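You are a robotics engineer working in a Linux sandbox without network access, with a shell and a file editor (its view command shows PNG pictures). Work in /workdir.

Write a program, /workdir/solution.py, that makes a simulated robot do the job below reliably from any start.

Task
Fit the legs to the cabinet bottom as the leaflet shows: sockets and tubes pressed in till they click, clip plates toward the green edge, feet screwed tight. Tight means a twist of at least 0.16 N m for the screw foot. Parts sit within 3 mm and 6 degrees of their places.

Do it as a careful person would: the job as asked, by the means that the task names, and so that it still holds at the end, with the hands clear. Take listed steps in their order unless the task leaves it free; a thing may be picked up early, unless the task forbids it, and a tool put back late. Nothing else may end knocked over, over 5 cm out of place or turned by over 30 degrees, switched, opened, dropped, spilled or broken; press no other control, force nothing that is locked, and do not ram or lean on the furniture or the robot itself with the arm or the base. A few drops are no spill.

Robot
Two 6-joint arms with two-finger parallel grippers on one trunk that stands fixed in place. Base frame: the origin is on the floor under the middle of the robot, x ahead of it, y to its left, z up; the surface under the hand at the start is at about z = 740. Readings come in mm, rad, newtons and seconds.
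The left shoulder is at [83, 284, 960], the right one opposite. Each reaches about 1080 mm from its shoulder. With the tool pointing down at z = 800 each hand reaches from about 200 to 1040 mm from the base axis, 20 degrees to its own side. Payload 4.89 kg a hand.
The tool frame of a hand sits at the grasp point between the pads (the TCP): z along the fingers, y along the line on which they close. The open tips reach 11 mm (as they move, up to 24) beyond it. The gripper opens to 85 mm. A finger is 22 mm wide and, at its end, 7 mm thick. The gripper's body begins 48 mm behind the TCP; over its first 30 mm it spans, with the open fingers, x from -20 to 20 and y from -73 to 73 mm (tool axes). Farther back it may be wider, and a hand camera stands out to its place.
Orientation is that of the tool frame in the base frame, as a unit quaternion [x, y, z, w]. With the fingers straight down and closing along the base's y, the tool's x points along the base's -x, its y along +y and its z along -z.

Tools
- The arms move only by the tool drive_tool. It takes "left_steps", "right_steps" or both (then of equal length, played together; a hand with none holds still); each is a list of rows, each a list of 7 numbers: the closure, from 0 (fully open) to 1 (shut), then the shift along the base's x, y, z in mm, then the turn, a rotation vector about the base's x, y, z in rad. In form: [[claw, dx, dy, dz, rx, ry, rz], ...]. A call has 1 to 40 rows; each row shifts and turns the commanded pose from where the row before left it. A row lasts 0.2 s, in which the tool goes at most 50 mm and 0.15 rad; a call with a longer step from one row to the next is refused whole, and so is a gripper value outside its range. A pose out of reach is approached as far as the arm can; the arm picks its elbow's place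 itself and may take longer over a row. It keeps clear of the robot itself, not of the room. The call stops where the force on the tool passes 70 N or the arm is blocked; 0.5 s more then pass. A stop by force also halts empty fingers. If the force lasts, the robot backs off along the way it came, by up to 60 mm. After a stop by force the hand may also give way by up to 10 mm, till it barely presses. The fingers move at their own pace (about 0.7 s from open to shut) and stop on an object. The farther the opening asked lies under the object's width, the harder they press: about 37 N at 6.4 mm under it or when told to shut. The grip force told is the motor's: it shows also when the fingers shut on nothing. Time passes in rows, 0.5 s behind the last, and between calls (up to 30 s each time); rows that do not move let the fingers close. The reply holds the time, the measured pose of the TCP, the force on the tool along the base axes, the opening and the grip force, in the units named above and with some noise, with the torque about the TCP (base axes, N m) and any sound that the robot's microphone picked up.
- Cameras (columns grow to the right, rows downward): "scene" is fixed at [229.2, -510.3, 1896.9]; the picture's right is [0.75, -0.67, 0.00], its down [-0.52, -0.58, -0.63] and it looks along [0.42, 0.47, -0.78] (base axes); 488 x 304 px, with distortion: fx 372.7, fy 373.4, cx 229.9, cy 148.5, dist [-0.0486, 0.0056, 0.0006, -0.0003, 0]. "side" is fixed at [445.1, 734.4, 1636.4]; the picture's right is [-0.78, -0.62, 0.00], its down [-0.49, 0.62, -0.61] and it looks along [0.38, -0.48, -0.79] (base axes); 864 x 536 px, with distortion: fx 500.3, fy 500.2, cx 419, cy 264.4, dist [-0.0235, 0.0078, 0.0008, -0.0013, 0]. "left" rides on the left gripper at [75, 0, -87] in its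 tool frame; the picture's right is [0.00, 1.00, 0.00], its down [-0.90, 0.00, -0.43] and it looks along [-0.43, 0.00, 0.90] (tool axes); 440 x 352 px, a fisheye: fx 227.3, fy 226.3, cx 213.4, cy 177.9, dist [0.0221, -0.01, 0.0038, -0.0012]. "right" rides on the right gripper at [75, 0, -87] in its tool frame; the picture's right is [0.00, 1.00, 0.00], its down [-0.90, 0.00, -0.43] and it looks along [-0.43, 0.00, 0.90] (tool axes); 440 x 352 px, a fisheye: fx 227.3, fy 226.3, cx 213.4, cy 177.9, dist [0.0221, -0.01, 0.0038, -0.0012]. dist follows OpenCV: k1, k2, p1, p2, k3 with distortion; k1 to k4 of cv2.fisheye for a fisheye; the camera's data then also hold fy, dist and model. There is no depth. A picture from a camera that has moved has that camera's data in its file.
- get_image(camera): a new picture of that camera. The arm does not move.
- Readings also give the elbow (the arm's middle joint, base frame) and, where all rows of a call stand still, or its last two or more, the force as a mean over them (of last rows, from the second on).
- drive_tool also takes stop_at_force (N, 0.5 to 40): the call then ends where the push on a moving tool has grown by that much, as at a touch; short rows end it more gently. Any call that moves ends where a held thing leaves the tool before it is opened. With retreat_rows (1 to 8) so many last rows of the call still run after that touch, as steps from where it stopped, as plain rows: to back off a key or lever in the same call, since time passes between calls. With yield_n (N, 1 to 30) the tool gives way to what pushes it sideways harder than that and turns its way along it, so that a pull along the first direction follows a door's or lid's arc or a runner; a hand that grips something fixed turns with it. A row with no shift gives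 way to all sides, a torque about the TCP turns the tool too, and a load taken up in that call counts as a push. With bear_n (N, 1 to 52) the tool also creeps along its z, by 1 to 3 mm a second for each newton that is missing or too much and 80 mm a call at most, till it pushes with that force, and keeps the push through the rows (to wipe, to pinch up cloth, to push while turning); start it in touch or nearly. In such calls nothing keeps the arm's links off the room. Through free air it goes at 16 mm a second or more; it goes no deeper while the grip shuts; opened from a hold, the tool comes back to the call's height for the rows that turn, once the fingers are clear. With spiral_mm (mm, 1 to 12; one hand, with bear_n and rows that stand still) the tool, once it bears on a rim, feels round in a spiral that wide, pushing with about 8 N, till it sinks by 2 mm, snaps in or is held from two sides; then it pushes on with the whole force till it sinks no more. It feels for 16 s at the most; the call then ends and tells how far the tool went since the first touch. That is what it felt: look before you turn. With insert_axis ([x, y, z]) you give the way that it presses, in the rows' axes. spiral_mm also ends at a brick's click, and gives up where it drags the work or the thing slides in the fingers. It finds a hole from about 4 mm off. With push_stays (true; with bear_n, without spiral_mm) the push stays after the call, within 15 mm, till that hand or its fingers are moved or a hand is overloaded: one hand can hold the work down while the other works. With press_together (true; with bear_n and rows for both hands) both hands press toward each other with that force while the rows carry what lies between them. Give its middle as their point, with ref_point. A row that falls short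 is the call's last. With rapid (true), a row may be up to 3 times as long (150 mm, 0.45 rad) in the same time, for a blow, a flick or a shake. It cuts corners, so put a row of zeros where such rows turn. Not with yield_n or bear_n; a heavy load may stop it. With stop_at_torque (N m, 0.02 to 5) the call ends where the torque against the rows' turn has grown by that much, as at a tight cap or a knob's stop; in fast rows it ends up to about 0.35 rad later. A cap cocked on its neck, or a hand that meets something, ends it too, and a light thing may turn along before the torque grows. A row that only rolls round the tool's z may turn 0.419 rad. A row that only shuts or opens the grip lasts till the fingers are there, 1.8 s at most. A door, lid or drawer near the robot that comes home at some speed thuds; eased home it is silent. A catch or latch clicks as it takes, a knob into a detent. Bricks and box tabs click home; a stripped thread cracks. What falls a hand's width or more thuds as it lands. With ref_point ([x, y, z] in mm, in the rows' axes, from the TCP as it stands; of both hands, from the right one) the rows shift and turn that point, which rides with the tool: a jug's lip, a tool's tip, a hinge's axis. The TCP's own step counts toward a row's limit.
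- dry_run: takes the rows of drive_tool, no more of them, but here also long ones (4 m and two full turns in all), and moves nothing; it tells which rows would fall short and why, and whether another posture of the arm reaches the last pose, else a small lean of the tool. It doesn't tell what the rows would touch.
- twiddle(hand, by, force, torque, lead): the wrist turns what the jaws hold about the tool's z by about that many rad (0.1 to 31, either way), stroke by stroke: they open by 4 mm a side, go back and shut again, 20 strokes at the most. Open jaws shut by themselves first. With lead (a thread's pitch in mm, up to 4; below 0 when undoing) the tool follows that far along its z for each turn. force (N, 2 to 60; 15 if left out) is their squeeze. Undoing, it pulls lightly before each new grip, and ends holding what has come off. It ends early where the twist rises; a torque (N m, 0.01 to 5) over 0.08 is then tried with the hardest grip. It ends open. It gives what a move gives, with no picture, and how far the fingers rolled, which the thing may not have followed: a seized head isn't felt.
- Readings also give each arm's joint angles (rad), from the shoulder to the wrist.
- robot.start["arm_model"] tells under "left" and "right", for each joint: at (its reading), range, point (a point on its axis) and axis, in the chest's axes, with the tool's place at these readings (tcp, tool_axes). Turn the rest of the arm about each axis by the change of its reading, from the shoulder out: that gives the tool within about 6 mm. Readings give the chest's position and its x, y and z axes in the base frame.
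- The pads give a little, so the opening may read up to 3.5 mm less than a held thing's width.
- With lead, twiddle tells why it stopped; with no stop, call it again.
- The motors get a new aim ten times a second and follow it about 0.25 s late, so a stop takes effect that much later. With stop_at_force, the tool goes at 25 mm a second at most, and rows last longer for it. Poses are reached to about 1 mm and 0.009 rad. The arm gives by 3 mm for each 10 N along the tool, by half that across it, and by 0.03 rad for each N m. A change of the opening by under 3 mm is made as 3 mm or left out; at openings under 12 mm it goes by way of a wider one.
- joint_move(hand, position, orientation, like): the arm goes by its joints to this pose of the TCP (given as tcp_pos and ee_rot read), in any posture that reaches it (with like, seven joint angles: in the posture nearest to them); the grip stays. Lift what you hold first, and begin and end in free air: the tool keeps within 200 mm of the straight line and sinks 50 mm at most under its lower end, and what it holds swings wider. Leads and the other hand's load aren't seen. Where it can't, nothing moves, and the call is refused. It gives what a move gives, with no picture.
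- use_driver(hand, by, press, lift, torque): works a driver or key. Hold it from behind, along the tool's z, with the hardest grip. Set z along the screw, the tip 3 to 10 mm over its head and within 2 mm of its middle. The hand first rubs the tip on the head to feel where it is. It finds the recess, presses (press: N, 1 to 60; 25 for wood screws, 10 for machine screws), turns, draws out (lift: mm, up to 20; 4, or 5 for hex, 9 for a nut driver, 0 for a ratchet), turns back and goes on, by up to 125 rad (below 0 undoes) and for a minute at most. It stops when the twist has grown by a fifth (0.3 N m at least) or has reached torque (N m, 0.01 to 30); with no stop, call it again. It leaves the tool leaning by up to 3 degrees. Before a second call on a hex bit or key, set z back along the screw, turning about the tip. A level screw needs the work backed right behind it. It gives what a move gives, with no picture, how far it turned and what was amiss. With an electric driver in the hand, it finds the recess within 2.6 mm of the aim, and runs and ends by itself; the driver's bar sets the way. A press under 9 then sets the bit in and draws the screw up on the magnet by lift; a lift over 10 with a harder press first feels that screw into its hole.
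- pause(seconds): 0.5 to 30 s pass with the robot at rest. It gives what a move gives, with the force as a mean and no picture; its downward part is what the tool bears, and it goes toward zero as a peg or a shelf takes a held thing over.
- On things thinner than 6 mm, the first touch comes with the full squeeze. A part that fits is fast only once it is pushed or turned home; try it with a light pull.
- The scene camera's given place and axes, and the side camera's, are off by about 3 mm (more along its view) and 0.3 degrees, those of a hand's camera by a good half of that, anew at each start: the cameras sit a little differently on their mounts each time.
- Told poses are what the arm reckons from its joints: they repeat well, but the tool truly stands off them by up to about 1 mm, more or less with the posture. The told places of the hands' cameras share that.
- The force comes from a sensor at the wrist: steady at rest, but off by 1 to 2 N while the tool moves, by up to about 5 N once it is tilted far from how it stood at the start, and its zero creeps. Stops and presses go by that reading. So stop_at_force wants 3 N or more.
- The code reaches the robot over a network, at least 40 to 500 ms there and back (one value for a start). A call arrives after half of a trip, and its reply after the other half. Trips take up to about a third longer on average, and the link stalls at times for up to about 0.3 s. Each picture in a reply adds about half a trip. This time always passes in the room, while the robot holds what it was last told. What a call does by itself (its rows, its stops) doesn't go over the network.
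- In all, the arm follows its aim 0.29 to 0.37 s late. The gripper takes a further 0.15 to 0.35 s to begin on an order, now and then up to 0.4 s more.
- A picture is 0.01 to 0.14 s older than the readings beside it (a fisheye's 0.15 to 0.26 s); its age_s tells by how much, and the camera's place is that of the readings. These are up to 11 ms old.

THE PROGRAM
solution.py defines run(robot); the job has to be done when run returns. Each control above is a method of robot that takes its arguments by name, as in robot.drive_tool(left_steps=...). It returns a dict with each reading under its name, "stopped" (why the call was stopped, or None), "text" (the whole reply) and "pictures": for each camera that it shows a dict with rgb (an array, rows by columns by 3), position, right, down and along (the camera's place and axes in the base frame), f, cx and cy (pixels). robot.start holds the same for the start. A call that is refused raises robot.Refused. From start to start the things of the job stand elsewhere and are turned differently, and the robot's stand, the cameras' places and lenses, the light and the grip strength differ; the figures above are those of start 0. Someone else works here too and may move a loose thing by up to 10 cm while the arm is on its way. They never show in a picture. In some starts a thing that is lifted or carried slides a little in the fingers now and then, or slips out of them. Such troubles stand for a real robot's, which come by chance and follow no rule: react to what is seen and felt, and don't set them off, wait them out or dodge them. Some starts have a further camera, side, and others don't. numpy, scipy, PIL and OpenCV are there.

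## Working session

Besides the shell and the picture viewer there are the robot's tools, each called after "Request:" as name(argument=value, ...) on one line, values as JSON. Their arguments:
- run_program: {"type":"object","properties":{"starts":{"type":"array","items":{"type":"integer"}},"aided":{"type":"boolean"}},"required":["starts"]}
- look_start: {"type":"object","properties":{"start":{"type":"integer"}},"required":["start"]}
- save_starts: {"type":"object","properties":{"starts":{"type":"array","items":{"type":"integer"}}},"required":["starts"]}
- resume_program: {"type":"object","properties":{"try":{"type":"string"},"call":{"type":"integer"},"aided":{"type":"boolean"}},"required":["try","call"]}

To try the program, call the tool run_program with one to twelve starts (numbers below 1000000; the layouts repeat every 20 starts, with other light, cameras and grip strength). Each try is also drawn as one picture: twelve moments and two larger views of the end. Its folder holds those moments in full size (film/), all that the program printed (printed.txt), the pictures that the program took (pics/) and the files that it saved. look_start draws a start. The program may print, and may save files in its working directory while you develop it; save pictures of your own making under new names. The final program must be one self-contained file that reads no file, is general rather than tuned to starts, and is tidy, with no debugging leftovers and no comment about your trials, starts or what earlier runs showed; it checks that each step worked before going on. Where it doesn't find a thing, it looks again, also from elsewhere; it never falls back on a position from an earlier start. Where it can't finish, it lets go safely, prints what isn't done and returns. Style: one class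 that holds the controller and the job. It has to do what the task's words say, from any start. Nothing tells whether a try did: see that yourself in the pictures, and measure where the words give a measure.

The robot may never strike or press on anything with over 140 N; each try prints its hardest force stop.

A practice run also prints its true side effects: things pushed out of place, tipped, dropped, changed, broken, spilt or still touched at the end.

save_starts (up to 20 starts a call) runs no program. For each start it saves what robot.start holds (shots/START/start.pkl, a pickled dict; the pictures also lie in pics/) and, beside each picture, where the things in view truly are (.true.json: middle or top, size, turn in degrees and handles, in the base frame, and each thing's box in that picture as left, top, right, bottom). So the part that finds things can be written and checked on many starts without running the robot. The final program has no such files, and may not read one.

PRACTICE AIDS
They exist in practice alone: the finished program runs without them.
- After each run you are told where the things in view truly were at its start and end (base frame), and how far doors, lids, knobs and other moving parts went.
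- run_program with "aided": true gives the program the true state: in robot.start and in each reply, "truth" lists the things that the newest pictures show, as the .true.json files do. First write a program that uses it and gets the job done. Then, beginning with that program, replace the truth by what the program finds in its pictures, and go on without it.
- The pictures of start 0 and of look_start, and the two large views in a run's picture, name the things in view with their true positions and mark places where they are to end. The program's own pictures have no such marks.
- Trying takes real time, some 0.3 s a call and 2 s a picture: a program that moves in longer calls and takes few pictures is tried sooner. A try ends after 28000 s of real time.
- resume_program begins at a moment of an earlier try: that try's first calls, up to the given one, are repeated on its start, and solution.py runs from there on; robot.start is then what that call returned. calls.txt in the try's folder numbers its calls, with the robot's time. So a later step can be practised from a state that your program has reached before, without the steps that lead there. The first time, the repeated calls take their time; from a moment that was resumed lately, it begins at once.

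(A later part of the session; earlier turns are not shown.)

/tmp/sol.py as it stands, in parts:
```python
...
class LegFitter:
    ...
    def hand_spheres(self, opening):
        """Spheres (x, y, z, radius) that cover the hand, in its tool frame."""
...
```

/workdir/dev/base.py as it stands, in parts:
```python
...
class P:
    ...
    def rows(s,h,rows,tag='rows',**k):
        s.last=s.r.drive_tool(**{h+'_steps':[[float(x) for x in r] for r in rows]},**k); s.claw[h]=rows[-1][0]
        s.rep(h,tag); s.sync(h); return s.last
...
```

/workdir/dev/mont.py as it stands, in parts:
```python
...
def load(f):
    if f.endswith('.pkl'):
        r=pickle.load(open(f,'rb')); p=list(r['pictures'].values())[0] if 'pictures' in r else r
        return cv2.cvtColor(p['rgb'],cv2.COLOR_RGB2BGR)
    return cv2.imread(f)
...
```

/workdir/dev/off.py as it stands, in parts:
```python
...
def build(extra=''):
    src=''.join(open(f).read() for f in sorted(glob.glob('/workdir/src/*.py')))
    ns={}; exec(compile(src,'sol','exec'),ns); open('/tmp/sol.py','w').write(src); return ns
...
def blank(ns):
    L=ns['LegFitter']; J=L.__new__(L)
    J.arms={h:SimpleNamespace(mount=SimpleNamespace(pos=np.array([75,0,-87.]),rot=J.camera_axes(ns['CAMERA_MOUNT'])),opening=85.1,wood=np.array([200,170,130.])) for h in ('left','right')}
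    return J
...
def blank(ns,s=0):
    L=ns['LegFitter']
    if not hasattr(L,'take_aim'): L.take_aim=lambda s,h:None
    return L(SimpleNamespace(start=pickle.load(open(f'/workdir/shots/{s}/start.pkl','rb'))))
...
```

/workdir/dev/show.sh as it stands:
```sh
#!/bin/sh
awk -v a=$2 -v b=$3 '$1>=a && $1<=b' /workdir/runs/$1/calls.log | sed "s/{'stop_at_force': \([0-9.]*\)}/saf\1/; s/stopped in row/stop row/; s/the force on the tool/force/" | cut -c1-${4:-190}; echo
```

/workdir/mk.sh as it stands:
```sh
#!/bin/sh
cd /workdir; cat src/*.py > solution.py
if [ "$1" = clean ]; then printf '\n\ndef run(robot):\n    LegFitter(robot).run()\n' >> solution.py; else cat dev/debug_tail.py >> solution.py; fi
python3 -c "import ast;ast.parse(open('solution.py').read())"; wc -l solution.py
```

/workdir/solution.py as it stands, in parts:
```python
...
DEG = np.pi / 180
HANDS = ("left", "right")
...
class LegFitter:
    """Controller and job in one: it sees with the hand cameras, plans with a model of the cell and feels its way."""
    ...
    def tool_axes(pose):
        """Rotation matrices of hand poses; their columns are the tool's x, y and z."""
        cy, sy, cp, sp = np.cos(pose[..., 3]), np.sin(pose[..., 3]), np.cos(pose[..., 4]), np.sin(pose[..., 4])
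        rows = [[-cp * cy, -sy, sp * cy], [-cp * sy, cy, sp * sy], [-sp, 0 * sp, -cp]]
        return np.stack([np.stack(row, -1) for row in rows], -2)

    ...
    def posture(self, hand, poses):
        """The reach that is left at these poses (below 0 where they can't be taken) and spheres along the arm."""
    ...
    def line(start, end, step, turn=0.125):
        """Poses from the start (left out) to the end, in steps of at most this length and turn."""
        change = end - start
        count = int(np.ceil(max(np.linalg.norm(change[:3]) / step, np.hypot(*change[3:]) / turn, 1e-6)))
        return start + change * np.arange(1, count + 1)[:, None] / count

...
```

View /workdir/runs/024_start63/film.png

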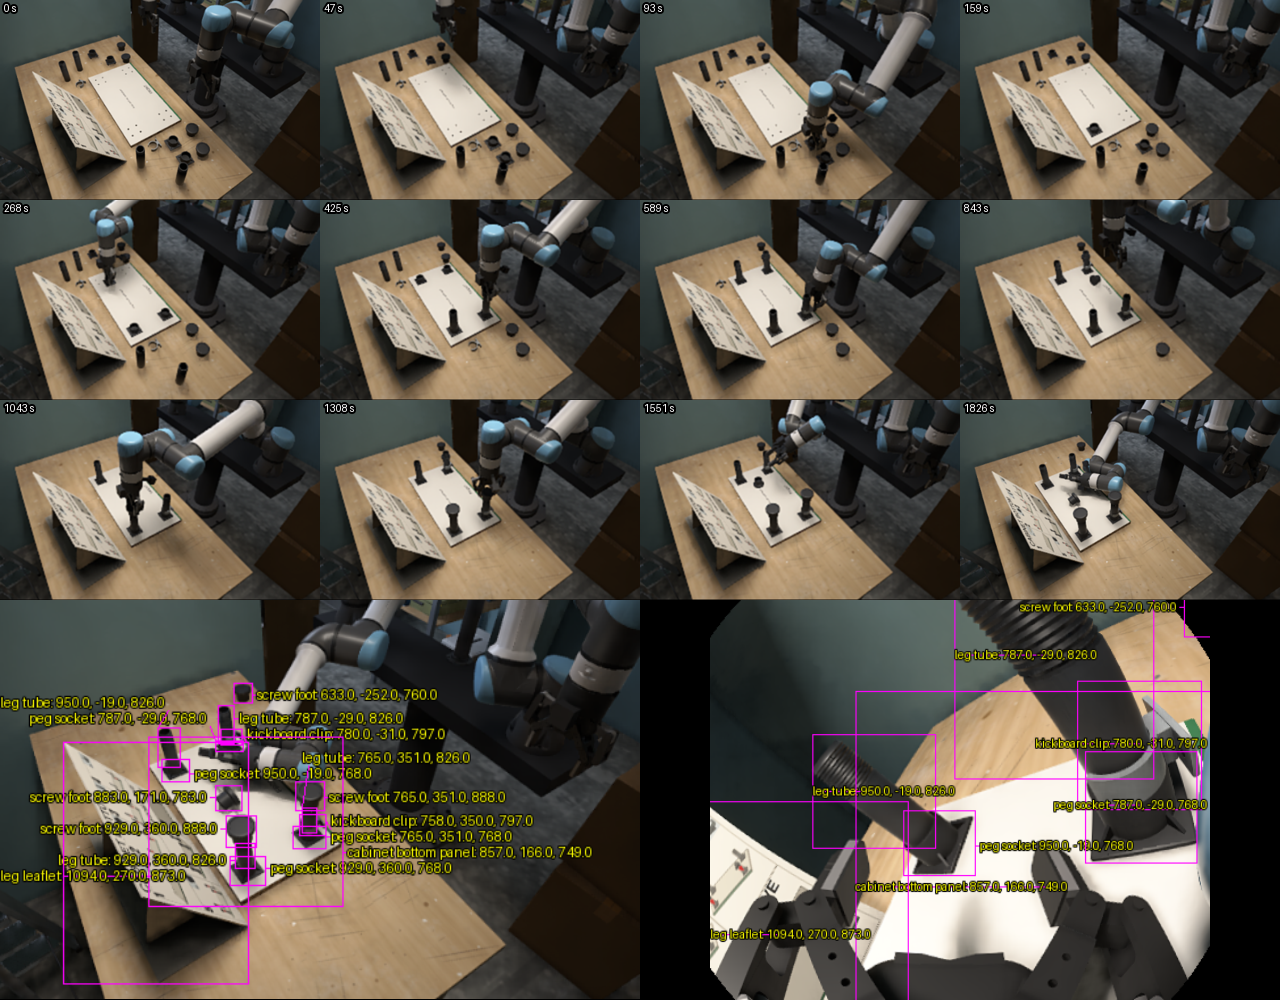

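```bash
cd /workdir; dev/show.sh 024_start63 555 569 330; dev/show.sh 024_start63 325 334 200; cat runs/024_start63/calls.txt | sed -n '556,568p' | cut -c1-300; python3 -c "
import pickle
s=pickle.load(open('shots/3/start.pkl','rb')); print(s['arm_model']['right']['range'])"
```

```text
555 1557.1 r 4  [754.5, 83.3, 825.7] [-20.9, -54.8, 0.1] F [2.5, 0.4, 0.9] T -0.13 w 66.5 0.0 
556 1561.1 r 16 saf4.0 [796.3, 66.9, 794.0] [-20.9, -54.8, 0.1] F [2.9, 0.4, 0.9] T -0.15 w 66.5 0.0 
557 1563.1 r 3  [796.2, 66.9, 794.0] [-20.9, -54.9, 0.2] F [2.9, 0.5, 0.9] T -0.16 w 40.4 51.3 
558 1564.7 r 4  [796.0, 67.6, 818.9] [-20.9, -54.8, 0.1] F [3.5, 0.8, 0.6] T -0.23 w 40.4 51.1 
559 1573.7 r 40  [702.1, 110.6, 894.2] [150.2, 64.7, 0.2] F [3.5, 0.3, 0.7] T -0.24 w 40.4 50.8 
560 1575.9 r 7  [703.0, 110.4, 812.0] [150.3, 64.6, 0.3] F [3.5, 0.8, 0.7] T -0.3 w 40.4 50.7 
561 1579.9 r 19 saf4.0 [703.2, 110.6, 784.8] [150.3, 65.2, 0.3] F [3.2, 0.5, 2.0] T -0.26 w 40.4 51.0 ['stop row 17 (right hand): force changed by as much as']
561 PUT right [150. -65.] [ 0.    0.   -2.21  0.    0.  ] err [-85.7  36.7   6. ] yaw 0.0 tilt 57.7/180
562 1581.7 r 3  [703.2, 110.6, 784.8] [150.1, 65.2, 0.2] F [3.4, 0.4, 1.2] T -0.26 w 58.0 0.1 
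563 1582.7 r 5  [694.4, 115.8, 789.4] [150.1, 65.2, 0.2] F [3.4, 0.4, 0.3] T -0.26 w 58.0 0.0 ['right hand out of reach, approached as far as the arm can: row 1 (row 1: th']
563 SETBACK the right hand fell short of a pose
564 1583.8 l 2  [430.0, 621.3, 1058.5] [0.0, 0.0, 0.0] F [-0.2, 0.2, -0.2] T -0.04 w 85.2 0.1 
565 1585.0 r 2  [694.5, 115.6, 789.2] [150.1, 65.2, 0.2] F [3.4, 0.4, 0.2] T -0.26 w 58.0 0.1 
566 1587.4 r 3  [752.2, 104.6, 778.2] [139.6, 63.0, -1.9] F [28.1, -2.9, -54.1] T 0.46 w 71.2 0.1 ['stop row 2 (right hand): force passed its limit at 38']
567 1590.0 r 5  [851.4, 81.7, 822.0] [97.8, 58.3, -34.7] F [7.2, 0.1, 6.0] T -0.48 w 70.0 0.0 ['the right forearm leant on something, up to 389 N', 'hardest press of base, trunk or arm so far: 308 N', 'stop row 1 (right hand): force passed its limit at 44']
567 SETBACK the right hand was stopped on its way: stop row 1 (right hand): force passed its limit at 440 N (the readings are from after the stop); the commanded pose is now the measured one
567 SETBACK the right hand has no clear way
568 SETBACK row 1 steps farther than a row can; nothing moved
569 1595.6 l 2  [431.0, 621.6, 1056.8] [0.0, 0.3, 0.0] F [0.0, 0.7, -0.4] T -0.04 w 85.2 0.0 ['hardest press of base, trunk or arm so far: 308 N']

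325 807.2 l 4  [714.1, 542.2, 813.5] [-8.6, -49.9, -0.1] F [-1.4, -1.7, 0.6] T 0.28 w 66.5 0.1 
326 811.2 l 16 saf4.0 [755.8, 534.9, 777.4] [-8.6, -49.9, -0.1] F [-1.7, -2.3, -0.2] T 0.37 w 66.5 0.1 
327 813.4 l 3  [755.8, 535.0, 777.5] [-8.6, -50.1, -0.0] F [-1.6, -2.7, -0.2] T 0.4 w 40.8 50.8 
328 814.9 l 4  [755.9, 534.9, 802.5] [-8.5, -50.0, -0.2] F [-1.2, -1.9, -1.0] T 0.31 w 40.8 50.6 
329 823.9 l 40  [700.8, 94.2, 855.6] [-165.3, 65.1, -0.4] F [-1.2, -2.5, 0.1] T 0.38 w 40.8 51.4 
330 825.5 l 4  [701.0, 94.1, 813.1] [-165.3, 65.0, -0.5] F [-0.9, -2.9, 1.0] T 0.46 w 40.8 51.5 
331 829.5 l 19 saf4.0 [701.5, 94.1, 786.7] [-165.3, 65.1, -0.4] F [-0.8, -3.5, 1.5] T 0.5 w 40.8 51.3 ['stop row 17 (left hand): force changed by as much as ']
331 PUT left [-165.  -65.] [ 0.    0.   -1.71  0.    0.  ] err [ 53.  220.9  24.3] yaw -0.0 tilt 62.4/0
332 831.3 l 3  [701.5, 94.2, 786.7] [-165.3, 65.1, -0.4] F [-0.8, -3.3, 0.8] T 0.5 w 58.3 0.1 
333 833.1 l 5  [657.5, 82.1, 807.1] [-165.3, 65.1, -0.4] F [-1.2, -3.0, 0.7] T 0.43 w 58.3 0.0 
334 835.0 l 3  [657.6, 82.1, 807.1] [-165.3, 65.1, -0.4] F [-1.2, -3.0, 0.5] T 0.44 w 85.2 0.0 

556 1561.1 s drive_tool
557 1563.1 s drive_tool
558 1564.7 s drive_tool
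559 1573.7 s drive_tool
560 1575.9 s drive_tool
561 1579.9 s drive_tool
562 1581.7 s drive_tool
563 1582.7 s drive_tool
564 1583.8 s drive_tool
565 1585.0 s drive_tool
566 1587.4 s drive_tool
567 1590.0 s drive_tool
568 1595.6 s drive_tool
[[-2.96706, 2.96706], [-1.65806, 1.95477], [0.0, 0.0], [0.03491, 2.86234], [-1.15192, 4.76475], [-2.96706, 2.96706], [-3.05433, 3.05433]]
```

```bash
cd /workdir; ./mk.sh >/dev/null; cat >> solution.py <<'EOF'

def run(robot):
    J = LegFitter(robot); rng = np.random.default_rng(int(robot.start['left_tcp_pos'][0] * 10)); out = []
    def ask(hand, goal):
        a = J.arms[hand]; mid = np.r_[goal[:2], 1000, goal[3], 0]; up = np.r_[goal[:2], 1000, goal[3:]]
        mid[:2] = up[:2] = (goal[:2] + [600, a.base[1] * .3]) / 2
        P = [*J.line(a.pose, mid, 1e3, 1.5), *J.line(mid, up, 1e3, 1.5), goal]; aim = a.aim; rows = []
        for p in P:
            t = J.tool_axes(p); rows.append([0.0, *(p[:3] - aim[0]), *Rotation.from_matrix(t @ aim[1].T).as_rotvec()]); aim = p[:3], t
        try: r = robot.dry_run(**{hand + '_steps': np.array(rows).tolist()})
        except robot.Refused as e: return len(rows), 'REFUSED ' + str(e)
        return len(rows), r['text']
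    for z in (785, 789, 806):
        print(ask('right', np.array([703 - (z - 785) * 1.85, 110 + (z - 785) * 1.07, z, 150 * DEG, -65 * DEG])))
    while len(out) < 500:
        hand = HANDS[rng.integers(2)]
        goal = np.r_[rng.uniform([600, -300, 770], [1100, 650, 900]), rng.uniform(-3.4, 3.4), rng.uniform(-65, 65) * DEG]
        if J.posture(hand, goal[None])[0][0] > 6: out.append((hand, goal, *ask(hand, goal)))
    pickle.dump(out, open('dry.pkl', 'wb')); print(out[0])
EOF
```

```text
(no output)
```

Request:
run_program(starts=[63,60], aided=true)

```text
start 63: the program ran to its end; ended at 93 s after 503 calls; force stops 0; side effects: none; picture: runs/025_start63/film.png
truly, at the start (base frame, mm): kickboard clip middle [841.0, 470.0, 749.0], turned -88.0 degrees; kickboard clip middle [978.0, -60.0, 749.0], turned -50.0 degrees; peg socket middle [768.0, 503.0, 760.0], turned -94.0 degrees; leg tube middle [930.0, 513.0, 802.0], turned -107.0 degrees; screw foot middle [663.0, 499.0, 760.0], turned -108.0 degrees; peg socket middle [754.0, -155.0, 760.0], turned -100.0 degrees; leg tube middle [1027.0, -138.0, 802.0], turned -97.0 degrees; screw foot middle [667.0, -121.0, 760.0], turned -89.0 degrees; peg socket middle [770.0, 590.0, 760.0], turned -94.0 degrees; leg tube middle [839.0, 647.0, 802.0], turned -119.0 degrees; screw foot middle [690.0, 599.0, 760.0], turned -85.0 degrees; peg socket middle [823.0, -275.0, 760.0], turned -93.0 degrees; leg tube middle [937.0, -189.0, 802.0], turned -75.0 degrees; screw foot middle [633.0, -252.0, 760.0], turned -90.0 degrees; cabinet bottom panel middle [794.0, 175.0, 749.0], turned -90.0 degrees
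truly, at the end (base frame, mm): kickboard clip middle [841.0, 470.0, 749.0], turned -88.0 degrees; kickboard clip middle [978.0, -60.0, 749.0], turned -50.0 degrees; peg socket middle [768.0, 503.0, 760.0], turned -94.0 degrees; leg tube middle [930.0, 513.0, 802.0], turned -107.0 degrees; screw foot middle [663.0, 499.0, 760.0], turned -108.0 degrees; peg socket middle [754.0, -155.0, 760.0], turned -100.0 degrees; leg tube middle [1027.0, -138.0, 802.0], turned -97.0 degrees; screw foot middle [667.0, -121.0, 760.0], turned -89.0 degrees; peg socket middle [770.0, 590.0, 760.0], turned -94.0 degrees; leg tube middle [839.0, 647.0, 802.0], turned -119.0 degrees; screw foot middle [690.0, 599.0, 760.0], turned -85.0 degrees; peg socket middle [823.0, -275.0, 760.0], turned -93.0 degrees; leg tube middle [937.0, -189.0, 802.0], turned -75.0 degrees; screw foot middle [633.0, -252.0, 760.0], turned -90.0 degrees; cabinet bottom panel middle [794.0, 175.0, 749.0], turned -90.0 degrees
(4, "right hand would fall short: row 3, 4 (row 3: the arm would meet the robot's body; short by 0.0 mm and 0.052 rad; no clear posture reaches the last pose from here; it does with the tool turned by [0.087, -0.052, 0.244] rad about the base axes)")
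(4, "right hand would fall short: row 3, 4 (row 3: the arm would meet the robot's body; short by 0.0 mm and 0.052 rad; no clear posture reaches the last pose from here; it does with the tool turned by [0.087, -0.052, 0.244] rad about the base axes)")
(4, "right hand would fall short: row 3, 4 (row 3: the arm would meet the robot's body; short by 0.0 mm and 0.07 rad; no clear posture reaches the last pose from here; it does with the tool turned by [0.087, -0.052, 0.244] rad about the base axes)")
('left', array([ 7.76339003e+02,  3.48472808e+02,  7.94212973e+02,  4.83353386e-04,
       -5.78028515e-01]), 3, 'every row is in reach')

start 60: the program ran to its end; ended at 98 s after 503 calls; force stops 0; side effects: none; picture: runs/025_start60/film.png
truly, at the start (base frame, mm): kickboard clip middle [968.0, 532.0, 749.0], turned -88.0 degrees; kickboard clip middle [864.0, -144.0, 749.0], turned -79.0 degrees; peg socket middle [774.0, 475.0, 760.0], turned -91.0 degrees; leg tube middle [971.0, 435.0, 802.0], turned -89.0 degrees; screw foot middle [684.0, 480.0, 760.0], turned -69.0 degrees; peg socket middle [767.0, -133.0, 760.0], turned -99.0 degrees; leg tube middle [940.0, -131.0, 802.0], turned -124.0 degrees; screw foot middle [658.0, -148.0, 760.0], turned -100.0 degrees; peg socket middle [758.0, 618.0, 760.0], turned -83.0 degrees; leg tube middle [843.0, 612.0, 802.0], turned -128.0 degrees; screw foot middle [668.0, 584.0, 760.0], turned -74.0 degrees; peg socket middle [765.0, -257.0, 760.0], turned -101.0 degrees; leg tube middle [852.0, -272.0, 802.0], turned -93.0 degrees; screw foot middle [648.0, -256.0, 760.0], turned -88.0 degrees
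truly, at the end (base frame, mm): kickboard clip middle [968.0, 532.0, 749.0], turned -88.0 degrees; kickboard clip middle [864.0, -144.0, 749.0], turned -79.0 degrees; peg socket middle [774.0, 475.0, 760.0], turned -91.0 degrees; leg tube middle [971.0, 435.0, 802.0], turned -89.0 degrees; screw foot middle [684.0, 480.0, 760.0], turned -69.0 degrees; peg socket middle [767.0, -133.0, 760.0], turned -99.0 degrees; leg tube middle [940.0, -131.0, 802.0], turned -124.0 degrees; screw foot middle [658.0, -148.0, 760.0], turned -100.0 degrees; peg socket middle [758.0, 618.0, 760.0], turned -83.0 degrees; leg tube middle [843.0, 612.0, 802.0], turned -128.0 degrees; screw foot middle [668.0, 584.0, 760.0], turned -74.0 degrees; peg socket middle [765.0, -257.0, 760.0], turned -101.0 degrees; leg tube middle [852.0, -272.0, 802.0], turned -93.0 degrees; screw foot middle [648.0, -256.0, 760.0], turned -88.0 degrees
(4, "right hand would fall short: row 3, 4 (row 3: the arm would meet the robot's body; short by 0.0 mm and 0.052 rad; no clear posture reaches the last pose from here; it does with the tool turned by [0.087, -0.052, 0.244] rad about the base axes)")
(4, "right hand would fall short: row 3, 4 (row 3: the arm would meet the robot's body; short by 0.0 mm and 0.052 rad; no clear posture reaches the last pose from here; it does with the tool turned by [0.087, -0.052, 0.244] rad about the base axes)")
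(4, "right hand would fall short: row 3, 4 (row 3: the arm would meet the robot's body; short by 0.0 mm and 0.07 rad; no clear posture reaches the last pose from here; it does with the tool turned by [0.087, -0.052, 0.244] rad about the base axes)")
('left', array([ 7.95417784e+02,  5.13634667e+02,  8.84553399e+02,  2.08282022e+00,
       -2.14750679e-01]), 4, 'every row is in reach')
```

```bash
cd /workdir; cat > /tmp/g1.py <<'EOF'
import sys; sys.path.insert(0,'/workdir/dev')
from off import *
import re,collections
ns=build(); J=blank(ns,3)
D=pickle.load(open('/workdir/runs/025_start63/dry.pkl','rb'))+pickle.load(open('/workdir/runs/025_start60/dry.pkl','rb'))
def feat(h,g):
    sl,c,r=J.posture(h,g[None]); c=c[0]; a=J.arms[h]; tool=J.tool_axes(g)
    wrist=c[0]; link=(c[0]-c[1])/a.link; fore=c[3]-c[8]; w=wrist-a.base
    az=np.arctan2(w[1],w[0])-np.arcsin(a.offset/max(np.hypot(*w[:2]),200)); n=np.array([-np.sin(az),np.cos(az),0])
    fore=fore-n*(fore@n); fore/=np.linalg.norm(fore)
    w1=np.degrees(np.arctan2(np.cross(fore,link)@n,fore@link))
    zn=tool[:,2]@n
    sp=J.hand_spheres(85); P=g[:3]+sp[:,:3]@tool.T
    seg=np.vstack([c[2],c[3]+(c[8]-c[3])*np.linspace(0,1,21)[:,None]]); gap=(np.linalg.norm(P[:,None]-seg,axis=2)-sp[:,3:]-41).min()
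    return sl[0],zn,w1,gap
R=[]
for h,g,n,t in D:
    why=re.search(r'\(row \d+: ([^;]*)',t); last=bool(re.search(r'short: row [\d, ]*\b%d\b'%n,t.split('(')[0]))
    R.append((h[0],why.group(1)[:40] if why else t[:20],last,*np.round(feat(h,g),2),*np.round(g[:3]),*np.degrees(g[3:]).round()))
print(collections.Counter((r[1],r[2]) for r in R)); print(J.arms['left'].offset,J.arms['right'].offset)
for r in sorted([r for r in R if r[2]],key=lambda r:(r[1],r[4]))[:45]: print(*r)
ok=np.array([r[3:7] for r in R if r[1].startswith('every')],float); print(np.percentile(ok,[0,1,5,50,95,99,100],axis=0).round(2))
print(feat('right',np.array([703,110,785,150*np.pi/180,-65*np.pi/180])),feat('left',np.array([701,94,787,-165*np.pi/180,-65*np.pi/180])))
EOF
python3 /tmp/g1.py
```

```text
Counter({('every row is in reac', False): 910, ('the arm would meet the other arm', True): 75, ("the arm would meet the robot's body", True): 9, ('the arm would meet the other arm', False): 4, ('joint 6 at its end (1 is at the shoulder', False): 1, ('joint 6 at its end (1 is at the shoulder', True): 1})
-133.99906293075784 134.02438526368638
l joint 6 at its end (1 is at the shoulder True 236.68 0.09 -17.06 45.41 631.0 619.0 850.0 191.0 16.0
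l the arm would meet the other arm True 84.69 -0.64 -24.16 63.47 663.0 -210.0 775.0 60.0 -40.0
l the arm would meet the other arm True 71.65 -0.58 -19.0 62.17 612.0 -273.0 858.0 -122.0 35.0
l the arm would meet the other arm True 117.53 -0.42 -61.62 58.35 762.0 -188.0 849.0 112.0 -39.0
l the arm would meet the other arm True 62.33 -0.2 -7.49 52.96 713.0 -100.0 822.0 -149.0 14.0
l the arm would meet the other arm True 216.22 -0.16 -44.6 51.92 630.0 -74.0 868.0 -67.0 15.0
l the arm would meet the other arm True 284.07 -0.14 -101.16 51.42 653.0 -97.0 806.0 -40.0 44.0
l the arm would meet the other arm True 42.78 -0.14 -9.73 51.31 705.0 -180.0 867.0 66.0 -8.0
l the arm would meet the other arm True 73.25 -0.11 -32.04 50.73 737.0 -190.0 887.0 -54.0 18.0
l the arm would meet the other arm True 109.59 -0.11 -28.59 50.66 638.0 -176.0 789.0 -104.0 7.0
l the arm would meet the other arm True 48.45 -0.04 -29.74 48.93 802.0 -160.0 900.0 -37.0 19.0
l the arm would meet the other arm True 101.22 -0.03 -33.66 48.65 714.0 -150.0 845.0 -41.0 12.0
l the arm would meet the other arm True 91.19 -0.01 -26.0 48.17 603.0 -225.0 779.0 -62.0 2.0
l the arm would meet the other arm True 243.53 -0.0 -40.9 47.85 610.0 21.0 774.0 -21.0 -1.0
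l the arm would meet the other arm True 66.2 0.0 -18.85 47.81 767.0 -66.0 789.0 -16.0 0.0
l the arm would meet the other arm True 141.55 -0.0 -23.41 47.84 687.0 -29.0 863.0 -138.0 0.0
l the arm would meet the other arm True 105.09 -0.0 -21.29 47.82 674.0 -113.0 833.0 -26.0 -0.0
l the arm would meet the other arm True 11.17 0.01 3.47 47.66 670.0 -223.0 833.0 -42.0 -5.0
l the arm would meet the other arm True 6.35 0.03 1.33 46.95 805.0 -98.0 826.0 92.0 2.0
l the arm would meet the other arm True 8.76 0.05 5.68 46.56 697.0 -182.0 794.0 126.0 9.0
l the arm would meet the other arm True 269.56 0.07 -64.3 45.96 670.0 36.0 783.0 -189.0 -17.0
l the arm would meet the other arm True 286.57 0.08 -109.2 45.82 696.0 -11.0 883.0 -20.0 53.0
l the arm would meet the other arm True 178.69 0.12 -41.45 44.58 711.0 7.0 806.0 19.0 10.0
l the arm would meet the other arm True 254.17 0.14 -49.32 44.06 637.0 33.0 800.0 24.0 11.0
l the arm would meet the other arm True 53.0 0.15 -20.28 43.88 719.0 -177.0 841.0 16.0 11.0
l the arm would meet the other arm True 63.25 0.17 -29.62 43.39 803.0 -85.0 804.0 -165.0 -14.0
l the arm would meet the other arm True 269.58 0.18 -76.8 43.02 637.0 62.0 797.0 1.0 25.0
l the arm would meet the other arm True 164.41 0.19 -23.28 42.81 618.0 -36.0 806.0 91.0 13.0
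l the arm would meet the other arm True 143.48 0.19 -52.51 42.67 823.0 19.0 886.0 -177.0 -27.0
l the arm would meet the other arm True 29.9 0.24 -3.07 41.35 701.0 -157.0 834.0 71.0 15.0
l the arm would meet the other arm True 42.15 0.24 -25.33 41.49 737.0 -203.0 827.0 12.0 18.0
l the arm would meet the other arm True 100.97 0.26 1.59 40.84 641.0 -11.0 882.0 107.0 23.0
l the arm would meet the other arm True 199.83 0.28 -57.62 40.42 767.0 51.0 885.0 13.0 28.0
l the arm would meet the other arm True 249.87 0.29 -81.85 40.0 731.0 21.0 820.0 -177.0 -37.0
l the arm would meet the other arm True 124.96 0.29 -41.41 39.97 612.0 -220.0 843.0 5.0 22.0
l the arm would meet the other arm True 268.72 0.29 -33.75 39.97 604.0 110.0 870.0 -109.0 -17.0
l the arm would meet the other arm True 120.53 0.29 -12.37 40.14 628.0 -71.0 880.0 77.0 18.0
l the arm would meet the other arm True 66.41 0.3 -65.09 39.63 897.0 -83.0 830.0 -181.0 -43.0
l the arm would meet the other arm True 218.11 0.3 -69.05 39.7 651.0 -93.0 774.0 -177.0 -28.0
l the arm would meet the other arm True 142.47 0.33 -89.11 38.82 873.0 23.0 792.0 -177.0 -49.0
l the arm would meet the other arm True 175.45 0.33 -40.52 38.94 611.0 -126.0 888.0 -162.0 -23.0
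l the arm would meet the other arm True 130.41 0.34 -70.23 38.52 778.0 -130.0 852.0 -183.0 -41.0
l the arm would meet the other arm True 278.19 0.38 -57.85 37.47 675.0 129.0 809.0 -138.0 -25.0
l the arm would meet the other arm True 118.14 0.4 -31.83 36.83 645.0 -157.0 866.0 -150.0 -25.0
l the arm would meet the other arm True 37.27 0.4 -17.01 36.87 694.0 -212.0 836.0 -144.0 -24.0
[[ 6.1500e+00 -8.9000e-01 -1.5090e+02 -4.3000e-01]
 [ 8.3000e+00 -8.6000e-01 -1.2690e+02  2.3480e+01]
 [ 1.7030e+01 -7.3000e-01 -1.0063e+02  2.9520e+01]
 [ 1.4874e+02 -2.0000e-02 -3.4940e+01  4.9800e+01]
 [ 2.8359e+02  7.0000e-01  2.2040e+01  6.6410e+01]
 [ 2.9524e+02  8.3000e-01  4.1910e+01  6.8750e+01]
 [ 2.9827e+02  8.8000e-01  5.4660e+01  6.9360e+01]]
(np.float64(121.34639849512587), np.float64(-0.8748176601728935), np.float64(-72.43665731960198), np.float64(18.063386659752396)) (np.float64(288.5712525279687), np.float64(0.621272589382039), np.float64(-126.92024869956764), np.float64(30.474442463298075))
```

```bash
cd /workdir && ls && cat mk.sh && cat dev/opt.txt && wc -l src/*.py && ls runs | tail -30
```

```text
dev
mk.sh
pics
runs
shots
solution.py
src
start0
#!/bin/sh
cd /workdir; cat src/*.py > solution.py
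if [ "$1" = clean ]; then printf '\n\ndef run(robot):\n    LegFitter(robot).run()\n' >> solution.py; else cat dev/debug_tail.py >> solution.py; fi
python3 -c "import ast;ast.parse(open('solution.py').read())"; wc -l solution.py
{'faults': {
0: {('drop','socket',2): .6, ('drop','socket',4): .3, ('weak','tube',1): 12},
1: {('drop','tube',1): .5, ('drop','tube',5): .7},
2: {('drop','clip',1): .5, ('drop','clip',3): .7},
3: {('drop','foot',1): .5, ('drop','foot',4): .7},
4: {('drop','tube',2): .3, ('drop','tube',4): .2, ('weak','socket',3): 11},
5: {('drop','socket',1): 1, ('drop','tube',3): 1, ('drop','clip',1): 1, ('drop','foot',1): 1},
6: {('drop','tube',1): .85, ('drop','clip',2): .3, ('drop','foot',3): .3},
7: {('drop','socket',3): .8, ('drop','tube',4): .4, ('drop','foot',2): .85},
8: {('drop','tube',3): .5, ('drop','clip',2): .85, ('weak','tube',5): 12},
9: {('drop','socket',1): .4, ('drop','tube',2): .6, ('drop','clip',1): .2},
}}  123 src/00_head.py
   31 src/05_init.py
   79 src/10_geom.py
  190 src/20_see.py
   75 src/30_panel.py
  198 src/40_parts.py
  227 src/50_plan.py
  152 src/60_move.py
  169 src/70_find.py
  366 src/80_job.py
 1610 total
020_start44
020_start47
020_start48
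021_start0
022_start21
022_start26
023_start22
023_start24
023_start25
023_start27
023_start28
023_start29
023_start30
023_start33
023_start34
023_start35
023_start36
023_start37
024_start60
024_start61
024_start62
024_start63
024_start64
024_start65
024_start66
024_start67
024_start68
024_start69
025_start60
025_start63
```

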